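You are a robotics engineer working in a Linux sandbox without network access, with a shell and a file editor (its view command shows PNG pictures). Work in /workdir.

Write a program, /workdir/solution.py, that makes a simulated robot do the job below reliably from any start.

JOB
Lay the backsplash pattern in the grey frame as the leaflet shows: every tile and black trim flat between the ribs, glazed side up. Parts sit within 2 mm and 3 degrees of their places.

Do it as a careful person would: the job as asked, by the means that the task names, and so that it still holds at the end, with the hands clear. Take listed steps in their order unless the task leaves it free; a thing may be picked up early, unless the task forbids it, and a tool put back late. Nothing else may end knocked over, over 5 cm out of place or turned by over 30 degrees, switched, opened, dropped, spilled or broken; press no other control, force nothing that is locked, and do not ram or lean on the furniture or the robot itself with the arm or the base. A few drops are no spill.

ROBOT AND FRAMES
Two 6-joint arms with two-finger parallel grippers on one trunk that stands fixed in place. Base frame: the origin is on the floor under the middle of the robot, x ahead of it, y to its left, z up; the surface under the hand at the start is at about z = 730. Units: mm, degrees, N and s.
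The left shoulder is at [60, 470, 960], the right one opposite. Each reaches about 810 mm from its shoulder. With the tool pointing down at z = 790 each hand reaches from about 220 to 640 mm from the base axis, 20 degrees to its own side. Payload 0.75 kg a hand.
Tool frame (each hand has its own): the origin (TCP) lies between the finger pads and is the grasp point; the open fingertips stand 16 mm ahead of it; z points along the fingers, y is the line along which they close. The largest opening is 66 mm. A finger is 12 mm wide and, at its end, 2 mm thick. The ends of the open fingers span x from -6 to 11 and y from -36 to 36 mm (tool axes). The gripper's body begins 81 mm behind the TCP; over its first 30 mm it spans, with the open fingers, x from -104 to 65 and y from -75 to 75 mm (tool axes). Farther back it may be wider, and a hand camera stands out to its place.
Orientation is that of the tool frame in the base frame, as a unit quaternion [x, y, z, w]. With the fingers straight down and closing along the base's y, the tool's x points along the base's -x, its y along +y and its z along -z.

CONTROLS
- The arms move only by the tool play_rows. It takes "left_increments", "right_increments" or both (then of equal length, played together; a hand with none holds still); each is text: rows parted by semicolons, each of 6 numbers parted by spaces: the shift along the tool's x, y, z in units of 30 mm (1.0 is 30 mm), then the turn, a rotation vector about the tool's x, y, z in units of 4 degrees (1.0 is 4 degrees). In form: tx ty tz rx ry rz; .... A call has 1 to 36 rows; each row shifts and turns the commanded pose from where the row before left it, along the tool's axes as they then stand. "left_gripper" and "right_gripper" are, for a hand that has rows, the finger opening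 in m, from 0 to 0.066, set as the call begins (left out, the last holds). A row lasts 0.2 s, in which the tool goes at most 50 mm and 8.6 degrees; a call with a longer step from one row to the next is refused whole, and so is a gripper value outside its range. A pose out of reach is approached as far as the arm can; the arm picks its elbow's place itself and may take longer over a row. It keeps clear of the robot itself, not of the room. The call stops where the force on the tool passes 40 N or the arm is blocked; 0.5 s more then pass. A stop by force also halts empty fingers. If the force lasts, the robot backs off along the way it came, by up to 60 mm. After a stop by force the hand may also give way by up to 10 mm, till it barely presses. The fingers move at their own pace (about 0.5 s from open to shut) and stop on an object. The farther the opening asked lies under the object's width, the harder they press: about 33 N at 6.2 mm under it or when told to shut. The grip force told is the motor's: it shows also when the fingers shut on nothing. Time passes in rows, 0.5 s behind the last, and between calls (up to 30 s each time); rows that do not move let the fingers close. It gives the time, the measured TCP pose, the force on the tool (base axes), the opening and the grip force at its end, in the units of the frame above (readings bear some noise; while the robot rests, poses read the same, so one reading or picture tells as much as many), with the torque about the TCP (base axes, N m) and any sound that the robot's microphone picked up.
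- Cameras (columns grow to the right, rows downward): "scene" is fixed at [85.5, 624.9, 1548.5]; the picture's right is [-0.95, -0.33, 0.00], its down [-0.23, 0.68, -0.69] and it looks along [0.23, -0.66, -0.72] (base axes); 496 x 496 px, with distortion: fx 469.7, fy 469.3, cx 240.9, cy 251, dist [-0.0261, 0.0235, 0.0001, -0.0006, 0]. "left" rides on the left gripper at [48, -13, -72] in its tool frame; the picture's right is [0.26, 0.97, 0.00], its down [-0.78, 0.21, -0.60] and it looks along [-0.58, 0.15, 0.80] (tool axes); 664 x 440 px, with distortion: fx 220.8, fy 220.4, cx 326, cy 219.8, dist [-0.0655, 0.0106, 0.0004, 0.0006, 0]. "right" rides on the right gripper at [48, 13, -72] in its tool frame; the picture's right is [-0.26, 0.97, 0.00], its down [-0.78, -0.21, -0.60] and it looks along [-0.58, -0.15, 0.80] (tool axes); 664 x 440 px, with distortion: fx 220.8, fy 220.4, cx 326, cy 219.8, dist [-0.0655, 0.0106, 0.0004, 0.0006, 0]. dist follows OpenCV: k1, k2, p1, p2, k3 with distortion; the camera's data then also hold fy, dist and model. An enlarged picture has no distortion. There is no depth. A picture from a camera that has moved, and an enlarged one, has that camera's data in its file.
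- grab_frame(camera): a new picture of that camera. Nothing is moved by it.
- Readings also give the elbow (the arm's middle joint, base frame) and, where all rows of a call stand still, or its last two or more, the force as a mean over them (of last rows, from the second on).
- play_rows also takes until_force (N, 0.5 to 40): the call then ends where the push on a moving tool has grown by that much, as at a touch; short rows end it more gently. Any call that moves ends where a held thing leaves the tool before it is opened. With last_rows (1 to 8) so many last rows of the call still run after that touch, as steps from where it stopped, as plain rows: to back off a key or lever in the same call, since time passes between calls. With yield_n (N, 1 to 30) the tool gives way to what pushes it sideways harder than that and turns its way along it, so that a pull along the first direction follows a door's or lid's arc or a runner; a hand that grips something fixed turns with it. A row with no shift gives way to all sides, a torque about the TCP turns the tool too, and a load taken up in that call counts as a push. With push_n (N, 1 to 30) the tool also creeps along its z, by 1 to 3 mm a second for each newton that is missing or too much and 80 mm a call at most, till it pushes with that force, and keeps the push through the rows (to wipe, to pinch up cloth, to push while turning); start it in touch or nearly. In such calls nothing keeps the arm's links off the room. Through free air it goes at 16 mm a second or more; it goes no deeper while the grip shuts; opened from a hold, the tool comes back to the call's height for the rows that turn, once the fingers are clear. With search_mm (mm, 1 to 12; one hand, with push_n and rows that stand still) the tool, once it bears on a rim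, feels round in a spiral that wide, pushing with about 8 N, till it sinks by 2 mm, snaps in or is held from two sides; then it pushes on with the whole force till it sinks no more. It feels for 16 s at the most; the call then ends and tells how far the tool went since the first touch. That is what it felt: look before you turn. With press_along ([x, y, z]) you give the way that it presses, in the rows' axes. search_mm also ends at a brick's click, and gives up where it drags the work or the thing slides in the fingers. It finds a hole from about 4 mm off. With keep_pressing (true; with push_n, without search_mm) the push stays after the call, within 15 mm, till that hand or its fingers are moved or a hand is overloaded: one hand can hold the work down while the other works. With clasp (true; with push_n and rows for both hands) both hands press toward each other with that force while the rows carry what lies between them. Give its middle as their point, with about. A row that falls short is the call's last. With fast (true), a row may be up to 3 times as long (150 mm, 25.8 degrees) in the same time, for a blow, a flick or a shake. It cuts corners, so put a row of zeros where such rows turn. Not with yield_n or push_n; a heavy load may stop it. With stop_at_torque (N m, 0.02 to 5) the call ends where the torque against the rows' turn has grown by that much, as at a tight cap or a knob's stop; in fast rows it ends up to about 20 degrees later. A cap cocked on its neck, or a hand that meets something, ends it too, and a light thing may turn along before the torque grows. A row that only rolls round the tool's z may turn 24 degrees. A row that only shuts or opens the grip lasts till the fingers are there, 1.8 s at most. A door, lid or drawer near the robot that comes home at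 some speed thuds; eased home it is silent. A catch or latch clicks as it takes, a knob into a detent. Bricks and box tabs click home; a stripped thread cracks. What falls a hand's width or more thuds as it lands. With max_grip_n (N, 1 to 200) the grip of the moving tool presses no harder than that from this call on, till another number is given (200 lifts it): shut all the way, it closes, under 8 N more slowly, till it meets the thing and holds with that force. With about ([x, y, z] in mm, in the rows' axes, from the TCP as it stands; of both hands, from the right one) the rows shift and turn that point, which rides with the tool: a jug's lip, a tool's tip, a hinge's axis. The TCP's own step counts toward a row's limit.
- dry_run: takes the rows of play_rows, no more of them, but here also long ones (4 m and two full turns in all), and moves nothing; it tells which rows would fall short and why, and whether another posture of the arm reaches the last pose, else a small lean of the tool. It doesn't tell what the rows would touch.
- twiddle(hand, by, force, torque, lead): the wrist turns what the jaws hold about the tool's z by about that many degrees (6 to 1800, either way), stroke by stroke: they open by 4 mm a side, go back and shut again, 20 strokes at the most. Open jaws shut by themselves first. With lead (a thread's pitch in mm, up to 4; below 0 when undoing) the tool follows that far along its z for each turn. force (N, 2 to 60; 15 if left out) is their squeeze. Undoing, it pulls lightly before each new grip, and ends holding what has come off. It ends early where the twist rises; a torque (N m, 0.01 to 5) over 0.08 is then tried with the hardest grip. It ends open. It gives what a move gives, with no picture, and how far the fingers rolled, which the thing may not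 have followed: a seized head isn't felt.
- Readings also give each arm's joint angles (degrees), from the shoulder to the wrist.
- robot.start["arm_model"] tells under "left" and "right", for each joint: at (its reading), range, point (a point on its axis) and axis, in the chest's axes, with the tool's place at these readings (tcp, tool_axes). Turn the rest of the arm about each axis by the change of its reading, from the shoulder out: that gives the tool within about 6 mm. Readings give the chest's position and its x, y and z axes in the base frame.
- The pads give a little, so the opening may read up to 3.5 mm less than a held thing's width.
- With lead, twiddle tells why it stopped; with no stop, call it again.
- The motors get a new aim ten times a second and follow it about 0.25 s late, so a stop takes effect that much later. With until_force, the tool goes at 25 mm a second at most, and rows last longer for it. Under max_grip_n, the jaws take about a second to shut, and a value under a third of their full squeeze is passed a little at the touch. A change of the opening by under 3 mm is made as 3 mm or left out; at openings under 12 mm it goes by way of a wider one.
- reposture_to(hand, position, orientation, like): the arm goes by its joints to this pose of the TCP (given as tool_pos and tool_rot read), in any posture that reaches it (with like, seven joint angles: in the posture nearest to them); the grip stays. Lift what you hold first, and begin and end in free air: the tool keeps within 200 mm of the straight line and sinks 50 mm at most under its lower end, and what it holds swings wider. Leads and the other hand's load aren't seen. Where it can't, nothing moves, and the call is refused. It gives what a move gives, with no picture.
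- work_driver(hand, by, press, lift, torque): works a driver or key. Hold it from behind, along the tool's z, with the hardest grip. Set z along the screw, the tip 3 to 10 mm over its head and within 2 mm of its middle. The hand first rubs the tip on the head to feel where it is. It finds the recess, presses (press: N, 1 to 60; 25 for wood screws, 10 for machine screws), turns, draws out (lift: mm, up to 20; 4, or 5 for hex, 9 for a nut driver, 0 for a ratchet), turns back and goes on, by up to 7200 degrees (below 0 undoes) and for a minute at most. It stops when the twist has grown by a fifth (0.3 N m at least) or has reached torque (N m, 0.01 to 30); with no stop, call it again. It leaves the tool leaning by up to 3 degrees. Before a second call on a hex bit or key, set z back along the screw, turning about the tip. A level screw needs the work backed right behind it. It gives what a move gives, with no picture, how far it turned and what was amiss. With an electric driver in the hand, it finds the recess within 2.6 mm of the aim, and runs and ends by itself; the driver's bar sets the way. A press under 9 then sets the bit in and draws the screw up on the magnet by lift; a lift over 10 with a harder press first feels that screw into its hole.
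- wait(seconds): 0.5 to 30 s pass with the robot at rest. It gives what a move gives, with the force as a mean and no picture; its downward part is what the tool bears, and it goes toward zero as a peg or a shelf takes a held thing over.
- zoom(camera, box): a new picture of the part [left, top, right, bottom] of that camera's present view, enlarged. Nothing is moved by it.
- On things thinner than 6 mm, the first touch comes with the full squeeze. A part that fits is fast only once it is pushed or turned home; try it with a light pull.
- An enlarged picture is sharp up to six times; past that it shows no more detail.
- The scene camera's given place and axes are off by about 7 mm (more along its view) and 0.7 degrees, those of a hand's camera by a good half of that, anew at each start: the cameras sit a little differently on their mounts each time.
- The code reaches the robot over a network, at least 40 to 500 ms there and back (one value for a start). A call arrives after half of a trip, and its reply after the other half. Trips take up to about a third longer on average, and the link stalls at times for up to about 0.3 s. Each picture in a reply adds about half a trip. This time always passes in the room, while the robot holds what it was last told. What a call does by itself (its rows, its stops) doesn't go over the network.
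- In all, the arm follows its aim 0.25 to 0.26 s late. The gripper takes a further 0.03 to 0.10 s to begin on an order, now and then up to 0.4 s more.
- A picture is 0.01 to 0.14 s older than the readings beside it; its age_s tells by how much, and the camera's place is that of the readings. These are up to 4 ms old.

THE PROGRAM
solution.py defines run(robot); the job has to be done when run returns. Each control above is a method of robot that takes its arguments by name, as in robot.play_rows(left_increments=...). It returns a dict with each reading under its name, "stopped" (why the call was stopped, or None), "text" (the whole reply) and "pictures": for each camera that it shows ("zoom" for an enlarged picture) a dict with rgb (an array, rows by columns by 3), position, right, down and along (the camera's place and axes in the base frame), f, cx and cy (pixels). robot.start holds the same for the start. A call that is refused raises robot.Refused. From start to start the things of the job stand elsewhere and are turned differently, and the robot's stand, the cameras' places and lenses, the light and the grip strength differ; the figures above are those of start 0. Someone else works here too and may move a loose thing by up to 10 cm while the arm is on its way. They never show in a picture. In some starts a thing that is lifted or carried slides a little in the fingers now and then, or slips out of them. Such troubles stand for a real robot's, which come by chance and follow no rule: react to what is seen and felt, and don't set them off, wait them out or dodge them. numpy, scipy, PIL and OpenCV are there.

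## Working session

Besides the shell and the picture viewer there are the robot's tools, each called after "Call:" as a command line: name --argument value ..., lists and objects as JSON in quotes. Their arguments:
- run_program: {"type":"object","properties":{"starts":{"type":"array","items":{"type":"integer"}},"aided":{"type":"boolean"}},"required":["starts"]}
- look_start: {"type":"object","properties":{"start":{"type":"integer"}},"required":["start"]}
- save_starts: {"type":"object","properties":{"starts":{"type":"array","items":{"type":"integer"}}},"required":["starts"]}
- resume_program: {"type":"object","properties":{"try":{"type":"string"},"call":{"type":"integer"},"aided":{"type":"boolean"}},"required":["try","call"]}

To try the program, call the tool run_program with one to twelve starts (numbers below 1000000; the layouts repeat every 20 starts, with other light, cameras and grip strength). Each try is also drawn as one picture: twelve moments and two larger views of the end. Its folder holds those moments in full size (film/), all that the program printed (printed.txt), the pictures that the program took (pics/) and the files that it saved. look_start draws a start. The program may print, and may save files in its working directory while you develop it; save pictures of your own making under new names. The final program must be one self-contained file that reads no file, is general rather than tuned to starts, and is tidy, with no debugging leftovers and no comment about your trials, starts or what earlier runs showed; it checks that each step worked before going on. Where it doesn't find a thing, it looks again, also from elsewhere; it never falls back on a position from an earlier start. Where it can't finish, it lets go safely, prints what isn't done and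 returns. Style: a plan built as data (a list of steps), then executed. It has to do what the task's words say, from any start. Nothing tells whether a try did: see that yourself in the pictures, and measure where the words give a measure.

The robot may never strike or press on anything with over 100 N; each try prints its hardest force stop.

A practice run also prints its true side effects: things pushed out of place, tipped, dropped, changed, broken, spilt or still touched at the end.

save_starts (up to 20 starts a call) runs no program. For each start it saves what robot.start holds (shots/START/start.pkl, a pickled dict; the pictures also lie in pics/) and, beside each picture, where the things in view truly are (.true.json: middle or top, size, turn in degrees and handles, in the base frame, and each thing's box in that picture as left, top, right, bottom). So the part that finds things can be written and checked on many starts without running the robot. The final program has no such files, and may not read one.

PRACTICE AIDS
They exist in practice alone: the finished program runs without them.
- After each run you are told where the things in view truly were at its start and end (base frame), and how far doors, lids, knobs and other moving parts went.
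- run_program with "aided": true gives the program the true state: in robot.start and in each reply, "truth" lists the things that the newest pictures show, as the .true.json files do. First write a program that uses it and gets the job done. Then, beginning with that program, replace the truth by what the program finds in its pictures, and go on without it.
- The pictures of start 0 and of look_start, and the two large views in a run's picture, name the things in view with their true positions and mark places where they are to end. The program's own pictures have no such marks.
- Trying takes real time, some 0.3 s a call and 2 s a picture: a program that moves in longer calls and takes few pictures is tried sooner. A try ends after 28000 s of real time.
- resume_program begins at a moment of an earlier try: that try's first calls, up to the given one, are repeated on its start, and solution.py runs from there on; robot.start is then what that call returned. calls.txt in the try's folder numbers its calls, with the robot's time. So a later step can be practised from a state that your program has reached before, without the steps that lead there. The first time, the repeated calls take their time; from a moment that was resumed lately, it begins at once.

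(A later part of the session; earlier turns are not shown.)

```bash
cd /workdir/dev; cat src/30_view.py src/40_world.py
```

```text
# ---------------------------------------------------------------- pictures

# A finger, in the tool frame, with y counted from its pad: the tip's corners and the edges that start there.
TIP_NEAR, TIP_OUTER, TIP_FAR = np.array([[7.79, 0, 17.39], [7.67, 1.58, 17.78], [-2.06, -0.15, 17.04]])
EDGE_OUTER, EDGE_FAR = np.array([[0.195, 0.442, -1], [-0.368, 0.102, -1]])
FINGER_BULK = [
    np.array([TIP_NEAR, TIP_OUTER, TIP_FAR, TIP_OUTER + 66 * EDGE_OUTER, TIP_FAR + 75 * EDGE_FAR, (20, 5, -49)]),
    np.array([(x, y, z) for x, z in ((21, -41), (27, -46), (30, -53), (30, -80), (-20, -80), (-20, -52))
              for y in (4, 28)] + [(30, 45, -80), (-33, 45, -80)], float)]


def camera_mount(side):
    """The hand camera's nominal pose in the tool frame."""
    sign = SIDES[side]
    along, right = np.array([-0.5767, 0.1525 * sign, 0.8026]), np.array([0.2556 * sign, 0.9668, 0.0])
    return axes_pose((48.3, -12.8 * sign, -72.2), right, np.cross(along, right), along)


def axes_pose(position, *axes):
    pose = motion(*position)
    pose[:3, :3] = Rotation.from_matrix(np.transpose(axes)).as_matrix()
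    return pose


def on_finger(points, sign, opening):
    return (np.asarray(points) + (0, opening / 2, 0)) * (1, sign, 1)


def colour_planes(shades):
    red, green, blue = np.moveaxis(shades, -1, 0)
    return np.stack([red - blue, green - (red + blue) / 2, (red + green + blue) / 3], -1)


class View:
    """A hand camera's picture, freed of distortion, with the arm's state at that moment."""

    def __init__(self, arm, picture):
        self.arm, self.opening = arm, arm.opening
        given = axes_pose(picture["position"], picture["right"], picture["down"], picture["along"])
        self.joints = inverse(arm.side, given @ inv(camera_mount(arm.side)))
        self.focal, self.centre = picture["f"], np.array([picture["cx"], picture["cy"]])
        rgb = picture["rgb"].astype(np.float32)
        self.outside = np.ones(rgb.shape[:2], np.uint8)
        self.outside[3:-3, 3:-3] = 0
        if "dist" in picture:
            lens = np.array([[self.focal, 0, self.centre[0]], [0, picture["fy"], self.centre[1]], [0, 0, 1]])
            self.centre = self.centre + 30
            ideal = np.array([[self.focal, 0, self.centre[0]], [0, self.focal, self.centre[1]], [0, 0, 1]])
            maps = cv2.initUndistortRectifyMap(lens, np.array(picture["dist"]), None, ideal,
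                                               (rgb.shape[1] + 60, rgb.shape[0] + 60), cv2.CV_32FC1)
            rgb = cv2.remap(rgb, *maps, cv2.INTER_CUBIC, borderMode=cv2.BORDER_REPLICATE).clip(0, 255)
            self.outside = cv2.remap(self.outside, *maps, cv2.INTER_NEAREST, borderValue=1)
            self.outside[:, :3] = self.outside[:, -3:] = self.outside[:3] = self.outside[-3:] = 1
        self.rgb = rgb
        self.shades = np.log(rgb + 5)
        self.light = self.shades.mean(2)
        self.glazes = {}

    @property
    def from_tool(self):
        return inv(camera_mount(self.arm.side)) @ motion(*self.arm.mount_error)

    @property
    def from_base(self):
        return self.from_tool @ inv(forward(self.arm.side, self.joints + self.arm.offsets))

    def project(self, points):
        return points[..., :2] / np.maximum(points[..., 2:], 1.0) * self.focal + self.centre

    def at(self, image, pixels):
        rows = np.clip(pixels[..., 1] + 0.5, 0, image.shape[0] - 1).astype(int)
        return image[rows, np.clip(pixels[..., 0] + 0.5, 0, image.shape[1] - 1).astype(int)]

    @cached_property
    def unclipped(self):
        """The picture, with what an overexposed camera cuts off as much lighter than grey as white glaze is."""
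        cut_off = np.clip((blurred(self.rgb.min(2), 0.8) - 225) / 29, 0, 1)
        return np.maximum(self.rgb, cut_off[..., None] * np.float32(1.4 * self.arm.grey))

    @cached_property
    def hues(self):
        return colour_planes(blurred(np.log(self.unclipped + 5), 0.8) - np.float32(np.log(self.arm.grey + 5)))

    def brightened(self, points):
        """This view, made so much lighter that white glaze at these points counts as white even in the shade."""
        view, lightness = copy(self), np.median(self.at(self.hues, self.project(points))[:, 2])
        view.hues, view.glazes = self.hues + np.float32((0, 0, np.clip(0.33 - lightness, 0, 0.6))), {}
        return view

    def glaze(self, colour):
        """Two planes: one in which this glaze stands out, and how like the glaze each pixel is."""
        if colour not in self.glazes:
            mix, limits = map(np.float32, GLAZES[colour])
            inside = np.minimum(self.hues - limits[:, 0], limits[:, 1] - self.hues) / np.float32((0.1, 0.06, 0.15))
            balanced = self.unclipped * np.float32(140 / self.arm.grey)
            red, green, blue = cv2.split(balanced)
            highest = np.maximum(np.maximum(red, green), blue)
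            colourfulness = highest - np.minimum(np.minimum(red, green), blue)
            self.glazes[colour] = np.dstack([balanced @ mix[:3] + colourfulness * (mix[3] + mix[4] / (highest + 20)),
                                             np.clip(0.5 + np.minimum.reduce(cv2.split(inside)) / 2, 0, 1)])
        return self.glazes[colour]

    def covered(self, solids=(), margin=2):
        """The pixels that show the fingers or one of these convex solids (corners in the camera's frame)."""
        fingers = [apply(self.from_tool, on_finger(bulk, sign, self.opening))
                   for bulk in FINGER_BULK for sign in (1, -1)]
        mask = np.zeros_like(self.outside)
        for corners in fingers + list(solids):
            front, back = corners[corners[:, 2] > 5], corners[corners[:, 2] <= 5]
            cuts = [a + (b - a) * (a[2] - 5) / (a[2] - b[2]) for a in front for b in back]
            if len(front):
                outline = cv2.convexHull(np.round(self.project(np.array([*front, *cuts]))).astype(np.int32))
                cv2.fillConvexPoly(mask, outline, 1)
        mask[int(self.centre[1] + 0.7 * self.focal):] = 1
        return (cv2.dilate(mask, np.ones((2 * margin + 1,) * 2, np.uint8)) | self.outside) > 0

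    def profiles(self, image, pixels, normals, reach):
        """The image along each normal, in half pixels, averaged a little along the edge."""
        across = np.arange(-2 * reach, 2 * reach + 1)[:, None, None] / 2
        along, normals = np.array([-1.5, 0, 1.5])[:, None], normals[:, None, None]
        grid = pixels[:, None, None] + across * normals + along * normals[..., ::-1] * (-1, 1)
        grid = grid.astype(np.float32).reshape(len(pixels), -1, 2)
        values = cv2.remap(image, grid, None, cv2.INTER_CUBIC, borderMode=cv2.BORDER_REPLICATE)
        return values.reshape(len(pixels), -1, 3, *image.shape[2:]).mean(2)


@dataclass
class Edges:
    """Points on a model's edges, how such an edge shows in a picture, and how far the real ones may lie off."""
    points: np.ndarray
    directions: np.ndarray
    image: np.ndarray
    response: callable
    hidden: np.ndarray
    slop: float = 0.0

    def shown(self, view, pose):
        """The visible points, their pixels and the edges' normals there."""
        seen = apply(pose, self.points)
        pixels = view.project(seen)
        tangents = view.project(apply(pose, self.points + 0.1 * self.directions)) - pixels
        normals = tangents[:, ::-1] * (-1, 1) / (norm(tangents, axis=1)[:, None] + 1e-12)
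        visible = (seen[:, 2] > 15) & (norm(seen, axis=1) < 2.3 * view.focal) & ~view.at(self.hidden, pixels)
        return self.points[visible], pixels[visible], normals[visible]

    def strengths(self, view, pixels, normals, reach):
        return self.response(view.profiles(self.image, pixels, normals, reach + 3))[:, 6:-6]

    def find(self, view, pose, reach):
        """The visible points' count, and for those found: the points, their pixels and the edges' normals."""
        points, pixels, normals = self.shown(view, pose)
        if not len(points):
            return 0, points, pixels, normals
        reach += round(2 * self.slop * view.focal / np.median(apply(pose, points)[:, 2]))
        strength = self.strengths(view, pixels, normals, reach)
        best = np.clip(strength.argmax(1), 1, strength.shape[1] - 2)
        before, peak, after = (strength[np.arange(len(best)), best + k] for k in (-1, 0, 1))
        offset = (best + 0.5 * (before - after) / np.minimum(before - 2 * peak + after, -1e-9)) / 2 - reach
        found = (peak > 1) & (peak >= before) & (peak >= after)
        return len(points), points[found], (pixels + offset[:, None] * normals)[found], normals[found]


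def ridge_response(profiles):
    return -gaussian_filter1d(profiles - profiles.mean(1, keepdims=True), 1.6, axis=1, order=2) * 170


def falling_response(level):
    """The response to a drop by about this much, going outward."""
    return lambda profiles: -gaussian_filter1d(profiles, 1.6, axis=1, order=1) * 6 / level


@dataclass
class Fit:
    """A model's pose in the camera's frame, what the picture tells about it, and how many edge points agree."""
    pose: np.ndarray
    information: np.ndarray
    agreeing: int
    visible: int

    @property
    def support(self):
        return self.agreeing / max(self.visible, 1)


def pixel_slopes(view, pose, points, normals):
    """By how many pixels these points of a model move along the normals for each part of a twist of the model."""
    seen = apply(pose, points)
    slopes = np.c_[normals, -(normals * seen[:, :2]).sum(1) / seen[:, 2]] * (view.focal / seen[:, 2:]) @ pose[:3, :3]
    return np.c_[slopes, np.radians(np.cross(points, slopes))]


def catch_edges(view, pose, prior, edge_sets, reach=20, count=1000):
    """The likeliest pose that puts a model's edges on strong ones in the picture, by a random search. It tells
    apart lines that lie too close together for a fit to choose between them."""
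    scans = [(pixel_slopes(view, pose, points, normals), np.tanh(edges.strengths(view, pixels, normals, reach) / 4))
             for edges in edge_sets for points, pixels, normals in [edges.shown(view, pose)] if len(points)]
    if not scans:
        return pose
    slopes, strengths = map(np.vstack, zip(*scans))
    random, root, best = np.random.default_rng(0), np.linalg.cholesky(prior), np.zeros((1, 6))
    for width, blur in ((1, 4), (0.6, 3), (0.35, 2), (0.2, 1.5), (0.1, 1), (0.05, 0.5)):
        trials = best[random.integers(len(best), size=count)] + random.normal(size=(count, 6)) * width
        columns = np.clip(np.round(2 * (trials @ (slopes @ root).T + reach)).astype(int), 0, 4 * reach)
        scores = gaussian_filter1d(strengths, blur, axis=1)[np.arange(len(slopes)), columns].sum(1)
        best = trials[np.argsort((trials ** 2).sum(1) / 2 - scores)[:20]]
    return pose @ motion(*root @ best[0])


def fit_edges(view, pose, prior, edge_sets, reaches, expected=None, swell=0.01):
    """Adjusts a model's pose to its edges. The prior is a covariance about the expected pose, in the model's frame.
    All edges together may seem to lie farther in or out than they do, by about swell pixels."""
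    expected = pose if expected is None else expected
    stiffness, bias = block_diag(inv(prior), swell ** -2), 0.0
    for reach in reaches:
        counts, *marks = zip(*(edges.find(view, pose, reach) for edges in edge_sets))
        slops = np.repeat([edges.slop for edges in edge_sets], [len(points) for points in marks[0]])
        points, pixels, normals = map(np.vstack, marks)
        for _ in range(4):
            seen = apply(pose, points)
            noise = np.hypot(1, 2 * slops * view.focal / seen[:, 2])
            misses = ((view.project(seen) - pixels) * normals).sum(1) + bias
            jacobian = np.c_[pixel_slopes(view, pose, points, normals), np.ones(len(points))]
            weighted = jacobian.T * (2 / (noise ** 2 + (6 * misses / reach) ** 2))
            information = weighted @ jacobian
            pull = weighted @ misses + stiffness @ np.r_[twist(inv(expected) @ pose), bias]
            change = -np.linalg.solve(information + stiffness, pull)
            pose, bias = pose @ motion(*change[:6]), bias + change[6]
    shared = np.outer(information[:6, 6], information[6, :6]) / (information + stiffness)[6, 6]
    agreeing = int((np.abs(misses) < noise * min(1.5, 0.5 * reaches[-1])).sum())
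    return Fit(pose, information[:6, :6] - shared, agreeing, sum(counts))


def search(view, pose, prior, stages, seed=0, count=1500):
    """Random search, ever narrower, for the pose that puts each stage's weighted points on its image's high values."""
    random, root, best = np.random.default_rng(seed), np.linalg.cholesky(prior), np.zeros((1, 6))
    for width, terms in stages:
        trials = best[random.integers(len(best), size=count)] + random.normal(size=(count, 6)) @ root.T * width
        turns = Rotation.from_rotvec(trials[:, 3:], degrees=True).as_matrix()
        scores = 0
        for image, points, weights in terms:
            placed = points @ turns.transpose(0, 2, 1) + trials[:, None, :3]
            scores = scores + (view.at(image, view.project(apply(pose, placed))) * weights).sum(1)
        best = trials[np.argsort(-scores)[:20]]
    return pose @ motion(*best[0])


def blurred(image, sigma):
    return cv2.GaussianBlur(image.astype(np.float32), (0, 0), sigma)


def contours(mask):
    return [contour[:, 0].astype(float) for contour in cv2.findContours(mask, cv2.RETR_LIST, cv2.CHAIN_APPROX_NONE)[0]]


def opened(mask, size):
    """The mask without what is thinner than this many pixels."""
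    return cv2.morphologyEx(np.uint8(mask), cv2.MORPH_OPEN, np.ones((size, size), np.uint8))


def locate_fingers(view):
    """The tool frame as the camera truly sees it, from the outlines of the dark fingers."""
    outline = [TIP_OUTER + 28 * EDGE_OUTER, TIP_OUTER, TIP_NEAR, TIP_FAR, TIP_FAR + 30 * EDGE_FAR]
    lines = []
    for sign in (1, -1):
        corners = on_finger(outline, sign, view.opening)[::sign]
        lines += zip(corners, corners[1:])
    points, directions = sample_lines(lines, 1.0, 0.6)
    outward = np.cross(directions, apply(inv(view.from_tool), np.zeros(3)) - points)
    outward /= norm(outward, axis=1)[:, None]
    dark = -np.tanh(3 * (view.light - np.log(90.0))) * (1 - view.outside)
    pairs, weights = np.vstack([points - outward, points + outward])[::3], np.repeat([1, -1], len(points))[::3]
    scale = view.focal / 220
    stages = [(width, [(blurred(dark, blur * scale), pairs, weights)]) for width, blur in ((1, 3), (0.4, 2), (0.15, 1))]
    prior = spread(5, 4, 5, 0.4, 0.4, 0.4)
    nominal = inv(camera_mount(view.arm.side))
    edges = Edges(points, directions, -view.rgb.mean(2), falling_response(20), view.outside > 0)
    return fit_edges(view, search(view, nominal, prior, stages), prior, [edges], (6, 4, 3, 3), nominal)


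# ---------------------------------------------------------------- the frame and the parts

def rib_lines():
    """The ribs' crests in the frame, in pieces one grid step long, and the four outer ribs."""
    pieces = set()
    for place in itertools.chain(*LEAFLET[:3]):
        length, width, _ = SIZES[place.shape]
        for start, end in rectangle(length + 3, width + 3):
            ends = apply(place.pose, np.linspace(start, end, 1 + round(norm(np.subtract(end, start)) / GRID)))
            ends = [(round(x), round(y), RIB_HEIGHT) for x, y, _ in ends]
            pieces.update(tuple(sorted(pair)) for pair in zip(ends, ends[1:]))
    return sorted(pieces) + rectangle(*OUTER_RIBS, RIB_HEIGHT)


RIB_POINTS, RIB_DIRECTIONS = sample_lines(rib_lines(), 4.0, 3.0)


def over_frame(frame, points):
    return np.all(np.abs(apply(inv(frame), points)[..., :2]) < np.divide(FRAME_SIZE, 2), axis=-1)



def on_board(board, points, margin=0.0):
    """Whether points lie over the board, whose pose is that of the frame at first. Beyond its far end stands the
    leaflet, with tiles pictured on it. The margin keeps away from the other three edges."""
    ahead, aside = np.moveaxis((points - board[:3, 3])[..., :2], -1, 0)
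    return (margin - BOARD_BEHIND < ahead) & (ahead < BOARD_AHEAD) & (np.abs(aside) < BOARD_ASIDE - 3 * margin)
```

```bash
cd /workdir/dev; cat src/45_parts.py src/47_frame.py
```

```text
@dataclass(eq=False)
class Part:
    """A tile or trim. Its pose has the origin in the middle of the upper face and x along the long side. A trim that
    has fallen over has its glaze toward y (fallen is 1) or away from it (-1). A stray part has left the spot where
    it lay at first. A laid part has a place, and a seat: its pose in the frame."""
    colour: str
    shape: str
    pose: np.ndarray
    fallen: int = 0
    stray: bool = False
    place: Place = None
    seat: np.ndarray = None

    @property
    def kind(self):
        return self.colour, self.shape

    @property
    def face(self):
        return "clay" if self.fallen else self.colour

    @property
    def size(self):
        length, width, height = SIZES[self.shape]
        return np.array((length, height, width) if self.fallen else (length, width, height))

    @property
    def is_trim(self):
        return "trim" in self.shape

    @property
    def turns(self):
        """The turns after which it has the same outline."""
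        return (0, 90, 180, 270) if self.shape == "square" else (0, 180)

    @property
    def view_yaws(self):
        """The hand's yaws for a picture of all of it: a trim lies across the picture."""
        return [wrap(heading(self.pose) + turn) for turn in (90, -90)] if self.is_trim else [0]

    def contains(self, points, grow=0.0):
        inside = apply(inv(self.pose), points) + (0, 0, self.size[2] / 2)
        return np.all(np.abs(inside) < self.size / 2 + grow, axis=-1)

    def spans(self, points, grow=0.0):
        """Which of the points lie above or below it."""
        return np.all(np.abs(apply(inv(self.pose), points)[..., :2]) < self.size[:2] / 2 + grow, axis=-1)

    def blocks(self, eye, points):
        """Which of the points it hides from the eye."""
        start, ends = (apply(inv(self.pose), p) + (0, 0, self.size[2] / 2) for p in (eye, points))
        half = self.size / 2 + (2.0, 2.0, 0.3)
        crossings = (np.array([-half, half])[:, None] - start) / (ends - start + 1e-9)
        return crossings.min(0).max(1) < np.minimum(crossings.max(0).min(1), 1.0)

    def corners(self, grow=0.0):
        length, width = self.size[:2] / 2 + grow
        return box_corners((-length, length), (-width, width), (0, -self.size[2]))

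    def grid(self, grow=0.0, z=0.0):
        """Points all over its upper face, or a level parallel to it."""
        return box_corners(*(np.linspace(-half, half, int(half / 4) + 2) for half in self.size[:2] / 2 + grow), (z,))

    def solid(self, view, grow=2.0):
        """Its corners in the camera's frame."""
        return apply(view.from_base @ self.pose, self.corners(grow))

    def nearest_turn(self, pose):
        """That turn of the pose which is nearest to its own."""
        turned = (pose @ motion(rz=turn) for turn in self.turns)
        return min(turned, key=lambda pose: abs(heading(inv(pose) @ self.pose)))

    def offsets_from(self, pose):
        """How far its upper corners lie from where they would at that pose: along, across and in height."""
        corners = self.corners()[::2]
        return apply(inv(self.nearest_turn(pose)) @ self.pose, corners) - corners


GLAZE_DEPTH, GLAZE_RADIUS, GLAZE_INSET, CLAY_INSET = 2.7, 1.5, 0.1, 0.8
# Lightnesses at which black glaze may part from the shadows beside it.
SHADOW_LEVELS = (-0.7, -0.9)


def outline(part, eye):
    """Points on the outline of the rounded glaze, or of a fallen trim's clay, as seen from this point, and the
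    outline's directions."""
    points, directions = sample_lines(rectangle(*part.size[:2]), 3.0 if part.is_trim else 2.0, 2.5, 14)
    outward, up = np.cross(directions, (0, 0, 1)), np.array([0.0, 0.0, 1.0])
    facing = (((eye - points) * outward).sum(1) > 0)[:, None]
    if part.fallen:
        glazed = outward[:, 1:2] * part.fallen > 0.5
        return points - np.where(glazed, GLAZE_DEPTH * outward, facing * part.size[2] * up), directions
    centres = points - GLAZE_RADIUS * (outward + up)
    across = np.cross(directions, eye - centres)
    across /= norm(across, axis=1)[:, None]
    return np.where(facing, points - GLAZE_DEPTH * up - GLAZE_INSET * outward,
                    centres + GLAZE_RADIUS * across), directions


def glaze_response(profiles):
    """A drop in contrast with the glaze just inside it and, preferably, none outside."""
    contrast, likeness = np.moveaxis(profiles, -1, 0)
    inside = np.max([np.roll(likeness, k, axis=1) for k in (3, 4, 5, 6)], 0)
    outside = np.min([np.roll(likeness, -k, axis=1) for k in (3, 4, 5, 6)], 0)
    return -gaussian_filter1d(contrast, 1.6, axis=1, order=1) * inside * (1 - 0.5 * outside)


def visible_edges(part, eye):
    """The part's edges as seen from this point: for each colour that they bound, points and directions. White glaze
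    fades into the shade on a tile's side, and black into the shadow at a trim's ends: there the clay is taken."""
    points, directions = outline(part, eye)
    (length, width, height), side = part.size, int(np.sign(eye[1]))
    if part.face == "white":
        facing = (np.cross(directions, (0, 0, 1)) * (eye - points)).sum(1) > 0.003 * eye @ eye
        return [("shaded white" if part.place else "white", points[~facing], directions[~facing]),
                ("clay", points[facing], -directions[facing])]
    if part.face != "black" or abs(eye[1]) < 0.27 * eye[2] + width / 2:
        return [(part.face, points, directions)]
    levels = -GLAZE_DEPTH, RIB_HEIGHT - height
    ends = [[(end * (length / 2 - CLAY_INSET), side * width / 2, z) for z in levels[::end * side]]
            for end in (1, -1) if end * eye[0] < length / 2]
    lengthwise = np.abs(directions[:, 0]) > 0.5
    return [("black", points[lengthwise], directions[lengthwise]), ("clay", *sample_lines(ends, 0.7, 2.0))]


def part_edges(view, part, pose, hidden, others=(), into=np.eye(4)):
    """The edges of a part at about this pose in the camera, as those of a model in which it has the pose into."""
    camera = inv(view.from_base)
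    for colour, points, directions in visible_edges(part, inv(pose)[:3, 3]):
        in_base, shown = apply(camera @ pose, points), np.ones(len(points), bool)
        for other in others:
            if other is not part:
                shown &= ~other.blocks(camera[:3, 3], in_base)
        yield Edges(apply(into, points[shown]), directions[shown] @ into[:3, :3].T, view.glaze(colour),
                    glaze_response, hidden)


def fit_part(view, part, pose, prior, others):
    """The part's pose in the camera, from a guess with this covariance. Against others of its colour it has no edge,
    except where it lies on them and shows its side."""
    alike, eye = [other for other in others if other.face == part.face], inv(pose)[:3, 3]
    beside = [other for other in alike if other.pose[2, 3] > part.pose[2, 3] - 6]
    plain = cv2.erode(np.uint8(view.glaze(part.face)[..., 1] > 0.5), np.ones((7, 7), np.uint8)) > 0
    behind, near = (view.covered([other.solid(view, 0.0) for other in group], margin=1) for group in (alike, beside))
    hidden = behind & plain | near | view.covered()
    points, directions = (values[::2] for values in outline(part, eye))
    outward = np.cross(directions, eye - points) * 2.5 / view.focal
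    glaze = (view.glaze(part.face)[..., 1] - 0.5) * ~hidden
    rim = np.vstack([points - outward, points + outward]), np.repeat([1.0, -0.8], len(points))
    stages = [(width, [(blurred(glaze, blur), *rim)]) for width, blur in ((1, 5), (0.5, 3), (0.25, 2), (0.1, 1.5))]
    fits = []
    for start, first_reaches in ((pose, (5, 4)), (search(view, pose, prior, stages, count=400), (10, 6))):
        for reaches in (first_reaches, (4, 3, 2)):
            edges = list(part_edges(view, part, start, hidden, others))
            fit = fit_edges(view, start, prior, edges, reaches, pose, swell=0.7 if part.is_trim else 0.01)
            start = fit.pose
        fits.append(fit)
    return max(fits, key=lambda fit: fit.agreeing)


def likeness_along(view, part, pose, colour, y, z=0.0):
    """How like this colour the picture is along a line that runs the length of the part."""
    line = np.linspace((-0.45 * part.size[0], y, z), (0.45 * part.size[0], y, z), 30)
    return view.at(view.glaze(colour)[..., 1], view.project(apply(pose, line))).mean()


def locate(view, part, doubt, others, from_base):
    """Corrects a part's pose by a picture, and finds out on which side a fallen trim has its glaze. Returns the
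    fit, or None if the part is not there."""
    options = []
    for side in (1, -1) if part.fallen else (0,):
        fit = fit_part(view, replace(part, fallen=side), from_base @ part.pose, doubt, others)
        glaze = likeness_along(view, part, fit.pose, part.colour, side * (part.size[1] - GLAZE_DEPTH) / 2)
        options.append((fit.support + 2 * glaze, fit, side, glaze))
    _, fit, side, glaze = max(options, key=first)
    say("locate", part.shape, [(round(a, 2), f.agreeing, f.visible, s) for a, f, s, _ in options], twist(inv(from_base @ part.pose) @ fit.pose))  # DEV
    if fit.support < 0.6 or fit.agreeing < 25 or glaze < 0.2 and norm(fit.pose[:3, 3]) < 230:
        return None
    part.pose, part.fallen = inv(from_base) @ fit.pose, side
    return fit


def bed(part, frame, others):
    """Puts a guessed part level on what lies under it. Returns the doubt about that pose."""
    spots = apply(part.pose, part.grid(-2))
    on_frame = frame[2, 3] + RIB_HEIGHT * (np.arange(len(spots)) % 2)
    levels = np.where(over_frame(frame, spots), on_frame, BOARD_Z)
    for other in others:
        levels = np.where(other.spans(spots, 1.5), np.maximum(levels, other.pose[2, 3]), levels)
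    span = np.ptp(levels)
    part.pose = motion(*part.pose[:2, 3], levels.max() - span / 3 + part.size[2], rz=heading(part.pose))
    pitch, roll = 0.15 + 0.6 * np.degrees(span / part.size[:2])
    return spread(25 if part.is_trim and part.stray else 5, 5, 0.5 + span / 3, 0.1 if part.is_trim else roll, pitch, 4)


def guesses(view, blank, frame, board, known):
    """Parts like the blank that could explain patches of its colour in this picture which no known part does. All
    parts show clay, but only on their sides. A tile that lies on its own colour gives itself away by its side, which
    is a blemish on the tiles under it."""
    camera, (length, width, _) = inv(view.from_base), blank.size
    fringe = cv2.dilate(view.covered().astype(np.uint8), np.ones((5, 5), np.uint8)) > 0
    alike = [part for part in known if blank.face in (part.face, "clay")]
    faces = view.covered([part.solid(view, 2.5 if blank.fallen else -3.0)[::2]
                          for part in alike if part.place and not part.is_trim], margin=0)
    explained = view.covered([part.solid(view) for part in alike]) & ~(faces & (blank.face == "clay"))
    like = view.glaze(blank.face)[..., 1] > 0.5
    patches, blemishes = opened(like & ~explained, 3), opened(faces & ~like & ~fringe & (not blank.is_trim), 2)
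    scores = np.where(patches, 1.0, np.where(explained & (like | blank.is_trim), 0.0, -1.0))
    masks = [opened(patches & (view.hues[..., 2] < level), 3) for level in SHADOW_LEVELS if blank.face == "black"]
    for pixels in itertools.chain(*map(contours, [patches | blemishes, *masks])):
        rays = np.c_[(pixels - view.centre) / view.focal, np.ones(len(pixels))] @ camera[:3, :3].T
        cut_off = view.at(fringe, pixels).any() and not (blank.stray and blank.is_trim)
        if len(pixels) < 30 or cut_off or rays[:, 2].max() > -0.4:
            continue
        part = replace(blank, pose=motion(z=FLOOR_Z))
        for _ in range(2):
            rim = (camera[:2, 3] + rays[:, :2] * (part.pose[2, 3] - camera[2, 3]) / rays[:, 2:]).astype(np.float32)
            middle, sides, yaw = cv2.minAreaRect(rim)
            part.pose = motion(*middle, part.pose[2, 3], rz=yaw + 90 * (sides[0] < sides[1]))
            bed(part, frame, known)
        share = cv2.contourArea(rim) / (length * width)
        least, most = (0.2, 2.0 if blank.fallen else 1.4) if blank.is_trim else (0.03, 1.4)
        if (not least < share < most or max(sides) > 1.15 * np.hypot(length, width)
                or not (on_board(board, part.pose[:3, 3]) or over_frame(frame, part.pose[:3, 3]))):
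            continue
        if share < 0.8 or max(sides) < 0.92 * length:
            flanks = sample_lines(rectangle(length, width, -6.0), 3.0, 1.0)[0]
            stages = [(narrow, [(blurred(scores, 0.5 + 2 * narrow), part.grid(-2), 1.0),
                                (blurred(blemishes, 0.5 + 3 * narrow), flanks, 1.0)]) for narrow in (1, 0.4, 0.15)]
            along, across, turn = (length / 4, width / 4, 2) if part.is_trim else (20, 20, 50)
            doubt = spread(along, across, 0.1, 0.1, 0.1, turn)
            part.pose = camera @ search(view, view.from_base @ part.pose, doubt, stages)
        yield part


def is_new(view, part, fit, frame, known):
    """Whether the fit shows a part that is not known yet. The frame's shaded rim, or the glaze of a trim that lies on
    its side, can pass for an upright trim: a true one has clay on its near side and none beyond it."""
    near, half_width = np.sign(inv(fit.pose)[1, 3]), part.size[1] / 2
    clay_beyond, clay_below = (likeness_along(view, part, fit.pose, "clay", *spot)
                               for spot in ((-near * (half_width + 6), 0), (near * half_width, -10)))
    underside = apply(part.pose, part.grid(-2, -part.size[2]))
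    return (fit.support > 0.78 and fit.agreeing > 0.35 * len(outline(part, np.ones(3))[0])
            and np.mean(over_frame(frame, underside) & (underside[:, 2] < FLOOR_Z - 7)) < 0.1
            and not any(other.spans(apply(part.pose, part.grid()), 3).mean() > 0.75
                        for other in known if other.colour == part.colour)
            and not (part.face == "black" and (clay_beyond > 0.5 or part.stray and clay_below < 0.3)))

def frame_edges(view, pose, parts):
    """The ribs and the laid tiles' outlines, for the frame at about this pose in the camera."""
    laid = [replace(part, pose=inv(view.from_base) @ pose @ part.seat) for part in parts if part.place]
    loose = [part.solid(view) for part in parts if not part.place]
    hidden = view.covered(loose)
    return [Edges(RIB_POINTS, RIB_DIRECTIONS, view.light, ridge_response,
                  view.covered(loose + [part.solid(view, 1.0) for part in laid]), slop=0.15),
            *(replace(edges, slop=0.5) for part in laid if not part.is_trim
              for edges in part_edges(view, part, pose @ part.seat, hidden, laid, part.seat))]


def rough_frame(view, pose, prior, parts, seed):
    """Finds the frame roughly: bluer than the board round it, with dark grooves along its ribs, and by its tiles."""
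    hidden = view.covered([part.solid(view) for part in parts if not part.place])
    laid = [replace(part, pose=part.seat) for part in parts if part.place]
    warmth = colour_planes(view.shades)[..., 0]
    cool, warm = np.percentile(warmth[~hidden], (8, 60))
    coolness = np.tanh(((cool + warm) / 2 - warmth) * 8) * ~hidden
    inner, outer = (sample_lines(rectangle(FRAME_SIZE[0] + grow, FRAME_SIZE[1] + grow, z), 16, 4)[0]
                    for grow, z in ((-14, 0), (24, BOARD_Z - FLOOR_Z)))
    bare = RIB_POINTS[::3] - (0, 0, 3)
    for part in laid:
        bare = bare[~part.contains(bare, 3)]
    middle = bare[::4]
    rim = (np.vstack([inner, middle, outer]), np.repeat([0.02, 0.01, -0.03], [len(inner), len(middle), len(outer)]))
    faces = {}
    for part in laid:
        spots = sample_lines(rectangle(*part.size[:2] - 8), 30.0, 3.0)[0]
        faces[part.colour] = [*faces.get(part.colour, []), *apply(part.pose, spots)]
    near_fingers = cv2.dilate(hidden.astype(np.uint8), np.ones((7, 7), np.uint8)) > 0
    stages = []
    for width, blur, share in ((1, 4, 0.3), (0.5, 4, 0.5), (0.25, 3, 1), (0.12, 2, 1), (0.06, 1.5, 1), (0.03, 1.2, 1)):
        grooves = np.clip(blurred(view.light, 2.5 * blur) - blurred(view.light, blur), -0.04, 0.04) * ~near_fingers
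        glazes = [(blurred(view.glaze(colour)[..., 1] * ~hidden, blur), np.array(spots), 0.06)
                  for colour, spots in faces.items()]
        stages.append((width, [(blurred(coolness, blur), *rim), (grooves, bare, share), *glazes]))
    return search(view, pose, prior, stages, seed)


# How far from its expected pose the frame may show, since the joints' play changes with the arm's posture.
POSTURE_DOUBT = spread(4, 4, 3, 0.6, 0.6, 0.7)


def fit_frame_near(view, start, prior, parts, expected):
    """Fits the frame from within a few mm. A rib's lit side can pass for its crest, but lacks the dark foot."""
    crests, *tiles = frame_edges(view, start, parts)
    feet = replace(crests, points=RIB_POINTS - (0, 0, RIB_HEIGHT), image=-view.light)
    start = catch_edges(view, start, POSTURE_DOUBT, [crests, feet, *tiles])
    return fit_edges(view, start, prior, frame_edges(view, start, parts), (3, 3, 3), expected)


def fit_frame(view, pose, prior, parts):
    """The frame's pose in the camera. Where its edges do not match at once, it is searched for."""
    best, wider = fit_frame_near(view, pose, prior + POSTURE_DOUBT / 10, parts, pose), prior + POSTURE_DOUBT
    for seed in range(4 if best.visible >= 60 else 0):
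        if best.support > 0.75:
            break
        fit = fit_frame_near(view, rough_frame(view, pose, wider, parts, seed), wider, parts, pose)
        best = fit if fit.agreeing > 1.1 * best.agreeing else best
    return best


class Calibration:
    """A Kalman filter over the frame's pose and both arms' joint offsets and camera mounts."""

    def __init__(self, arms):
        self.arms = arms
        self.frame_state = np.array([480.0, 20.0, FLOOR_Z, 0.0])
        self.doubt_all(70)

    def doubt_all(self, shift):
        self.covariance = spread(shift, shift, 2, 5, *([2.0] * 6 + [0.3] * 6) * 2)

    @property
    def frame(self):
        return motion(*self.frame_state[:3], rz=self.frame_state[3])

    def adjust(self, change):
        self.frame_state += change[:4]
        for arm, part in zip(self.arms.values(), change[4:].reshape(2, 12)):
            arm.offsets += part[:6]
            arm.mount_error += part[6:]

    def loosen(self, shift, turn):
        """Allows that the frame has moved by about this much."""
        self.covariance[:4, :4] += spread(shift, shift, 0, turn)

    def predict(self, view):
        """The frame's pose in the camera, and its derivative by the filter's state."""
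        pose, columns = view.from_base @ self.frame, []
        for change in np.eye(len(self.covariance)) * 0.01:
            self.adjust(change)
            columns.append(twist(inv(pose) @ view.from_base @ self.frame) / 0.01)
            self.adjust(-change)
        return pose, np.transpose(columns)

    def expect(self, view):
        pose, slopes = self.predict(view)
        return pose, slopes @ self.covariance @ slopes.T + spread(0.5, 0.5, 0.5, 0.1, 0.1, 0.1)

    def update(self, view, fit):
        noise = inv(fit.information + 1e-4 * np.eye(6)) * 4 + spread(0.3, 0.3, 0.3, 0.07, 0.07, 0.07)
        total = np.zeros(len(self.covariance))
        for _ in range(3):
            pose, slopes = self.predict(view)
            gain = self.covariance @ slopes.T @ inv(slopes @ self.covariance @ slopes.T + noise)
            change = gain @ (twist(inv(pose) @ fit.pose) + slopes @ total) - total
            self.adjust(change)
            total += change
        self.covariance -= gain @ slopes @ self.covariance
        self.covariance = (self.covariance + self.covariance.T) / 2 + spread(0, 0, 0, 0, *([0.02] * 6 + [0] * 6) * 2)
```

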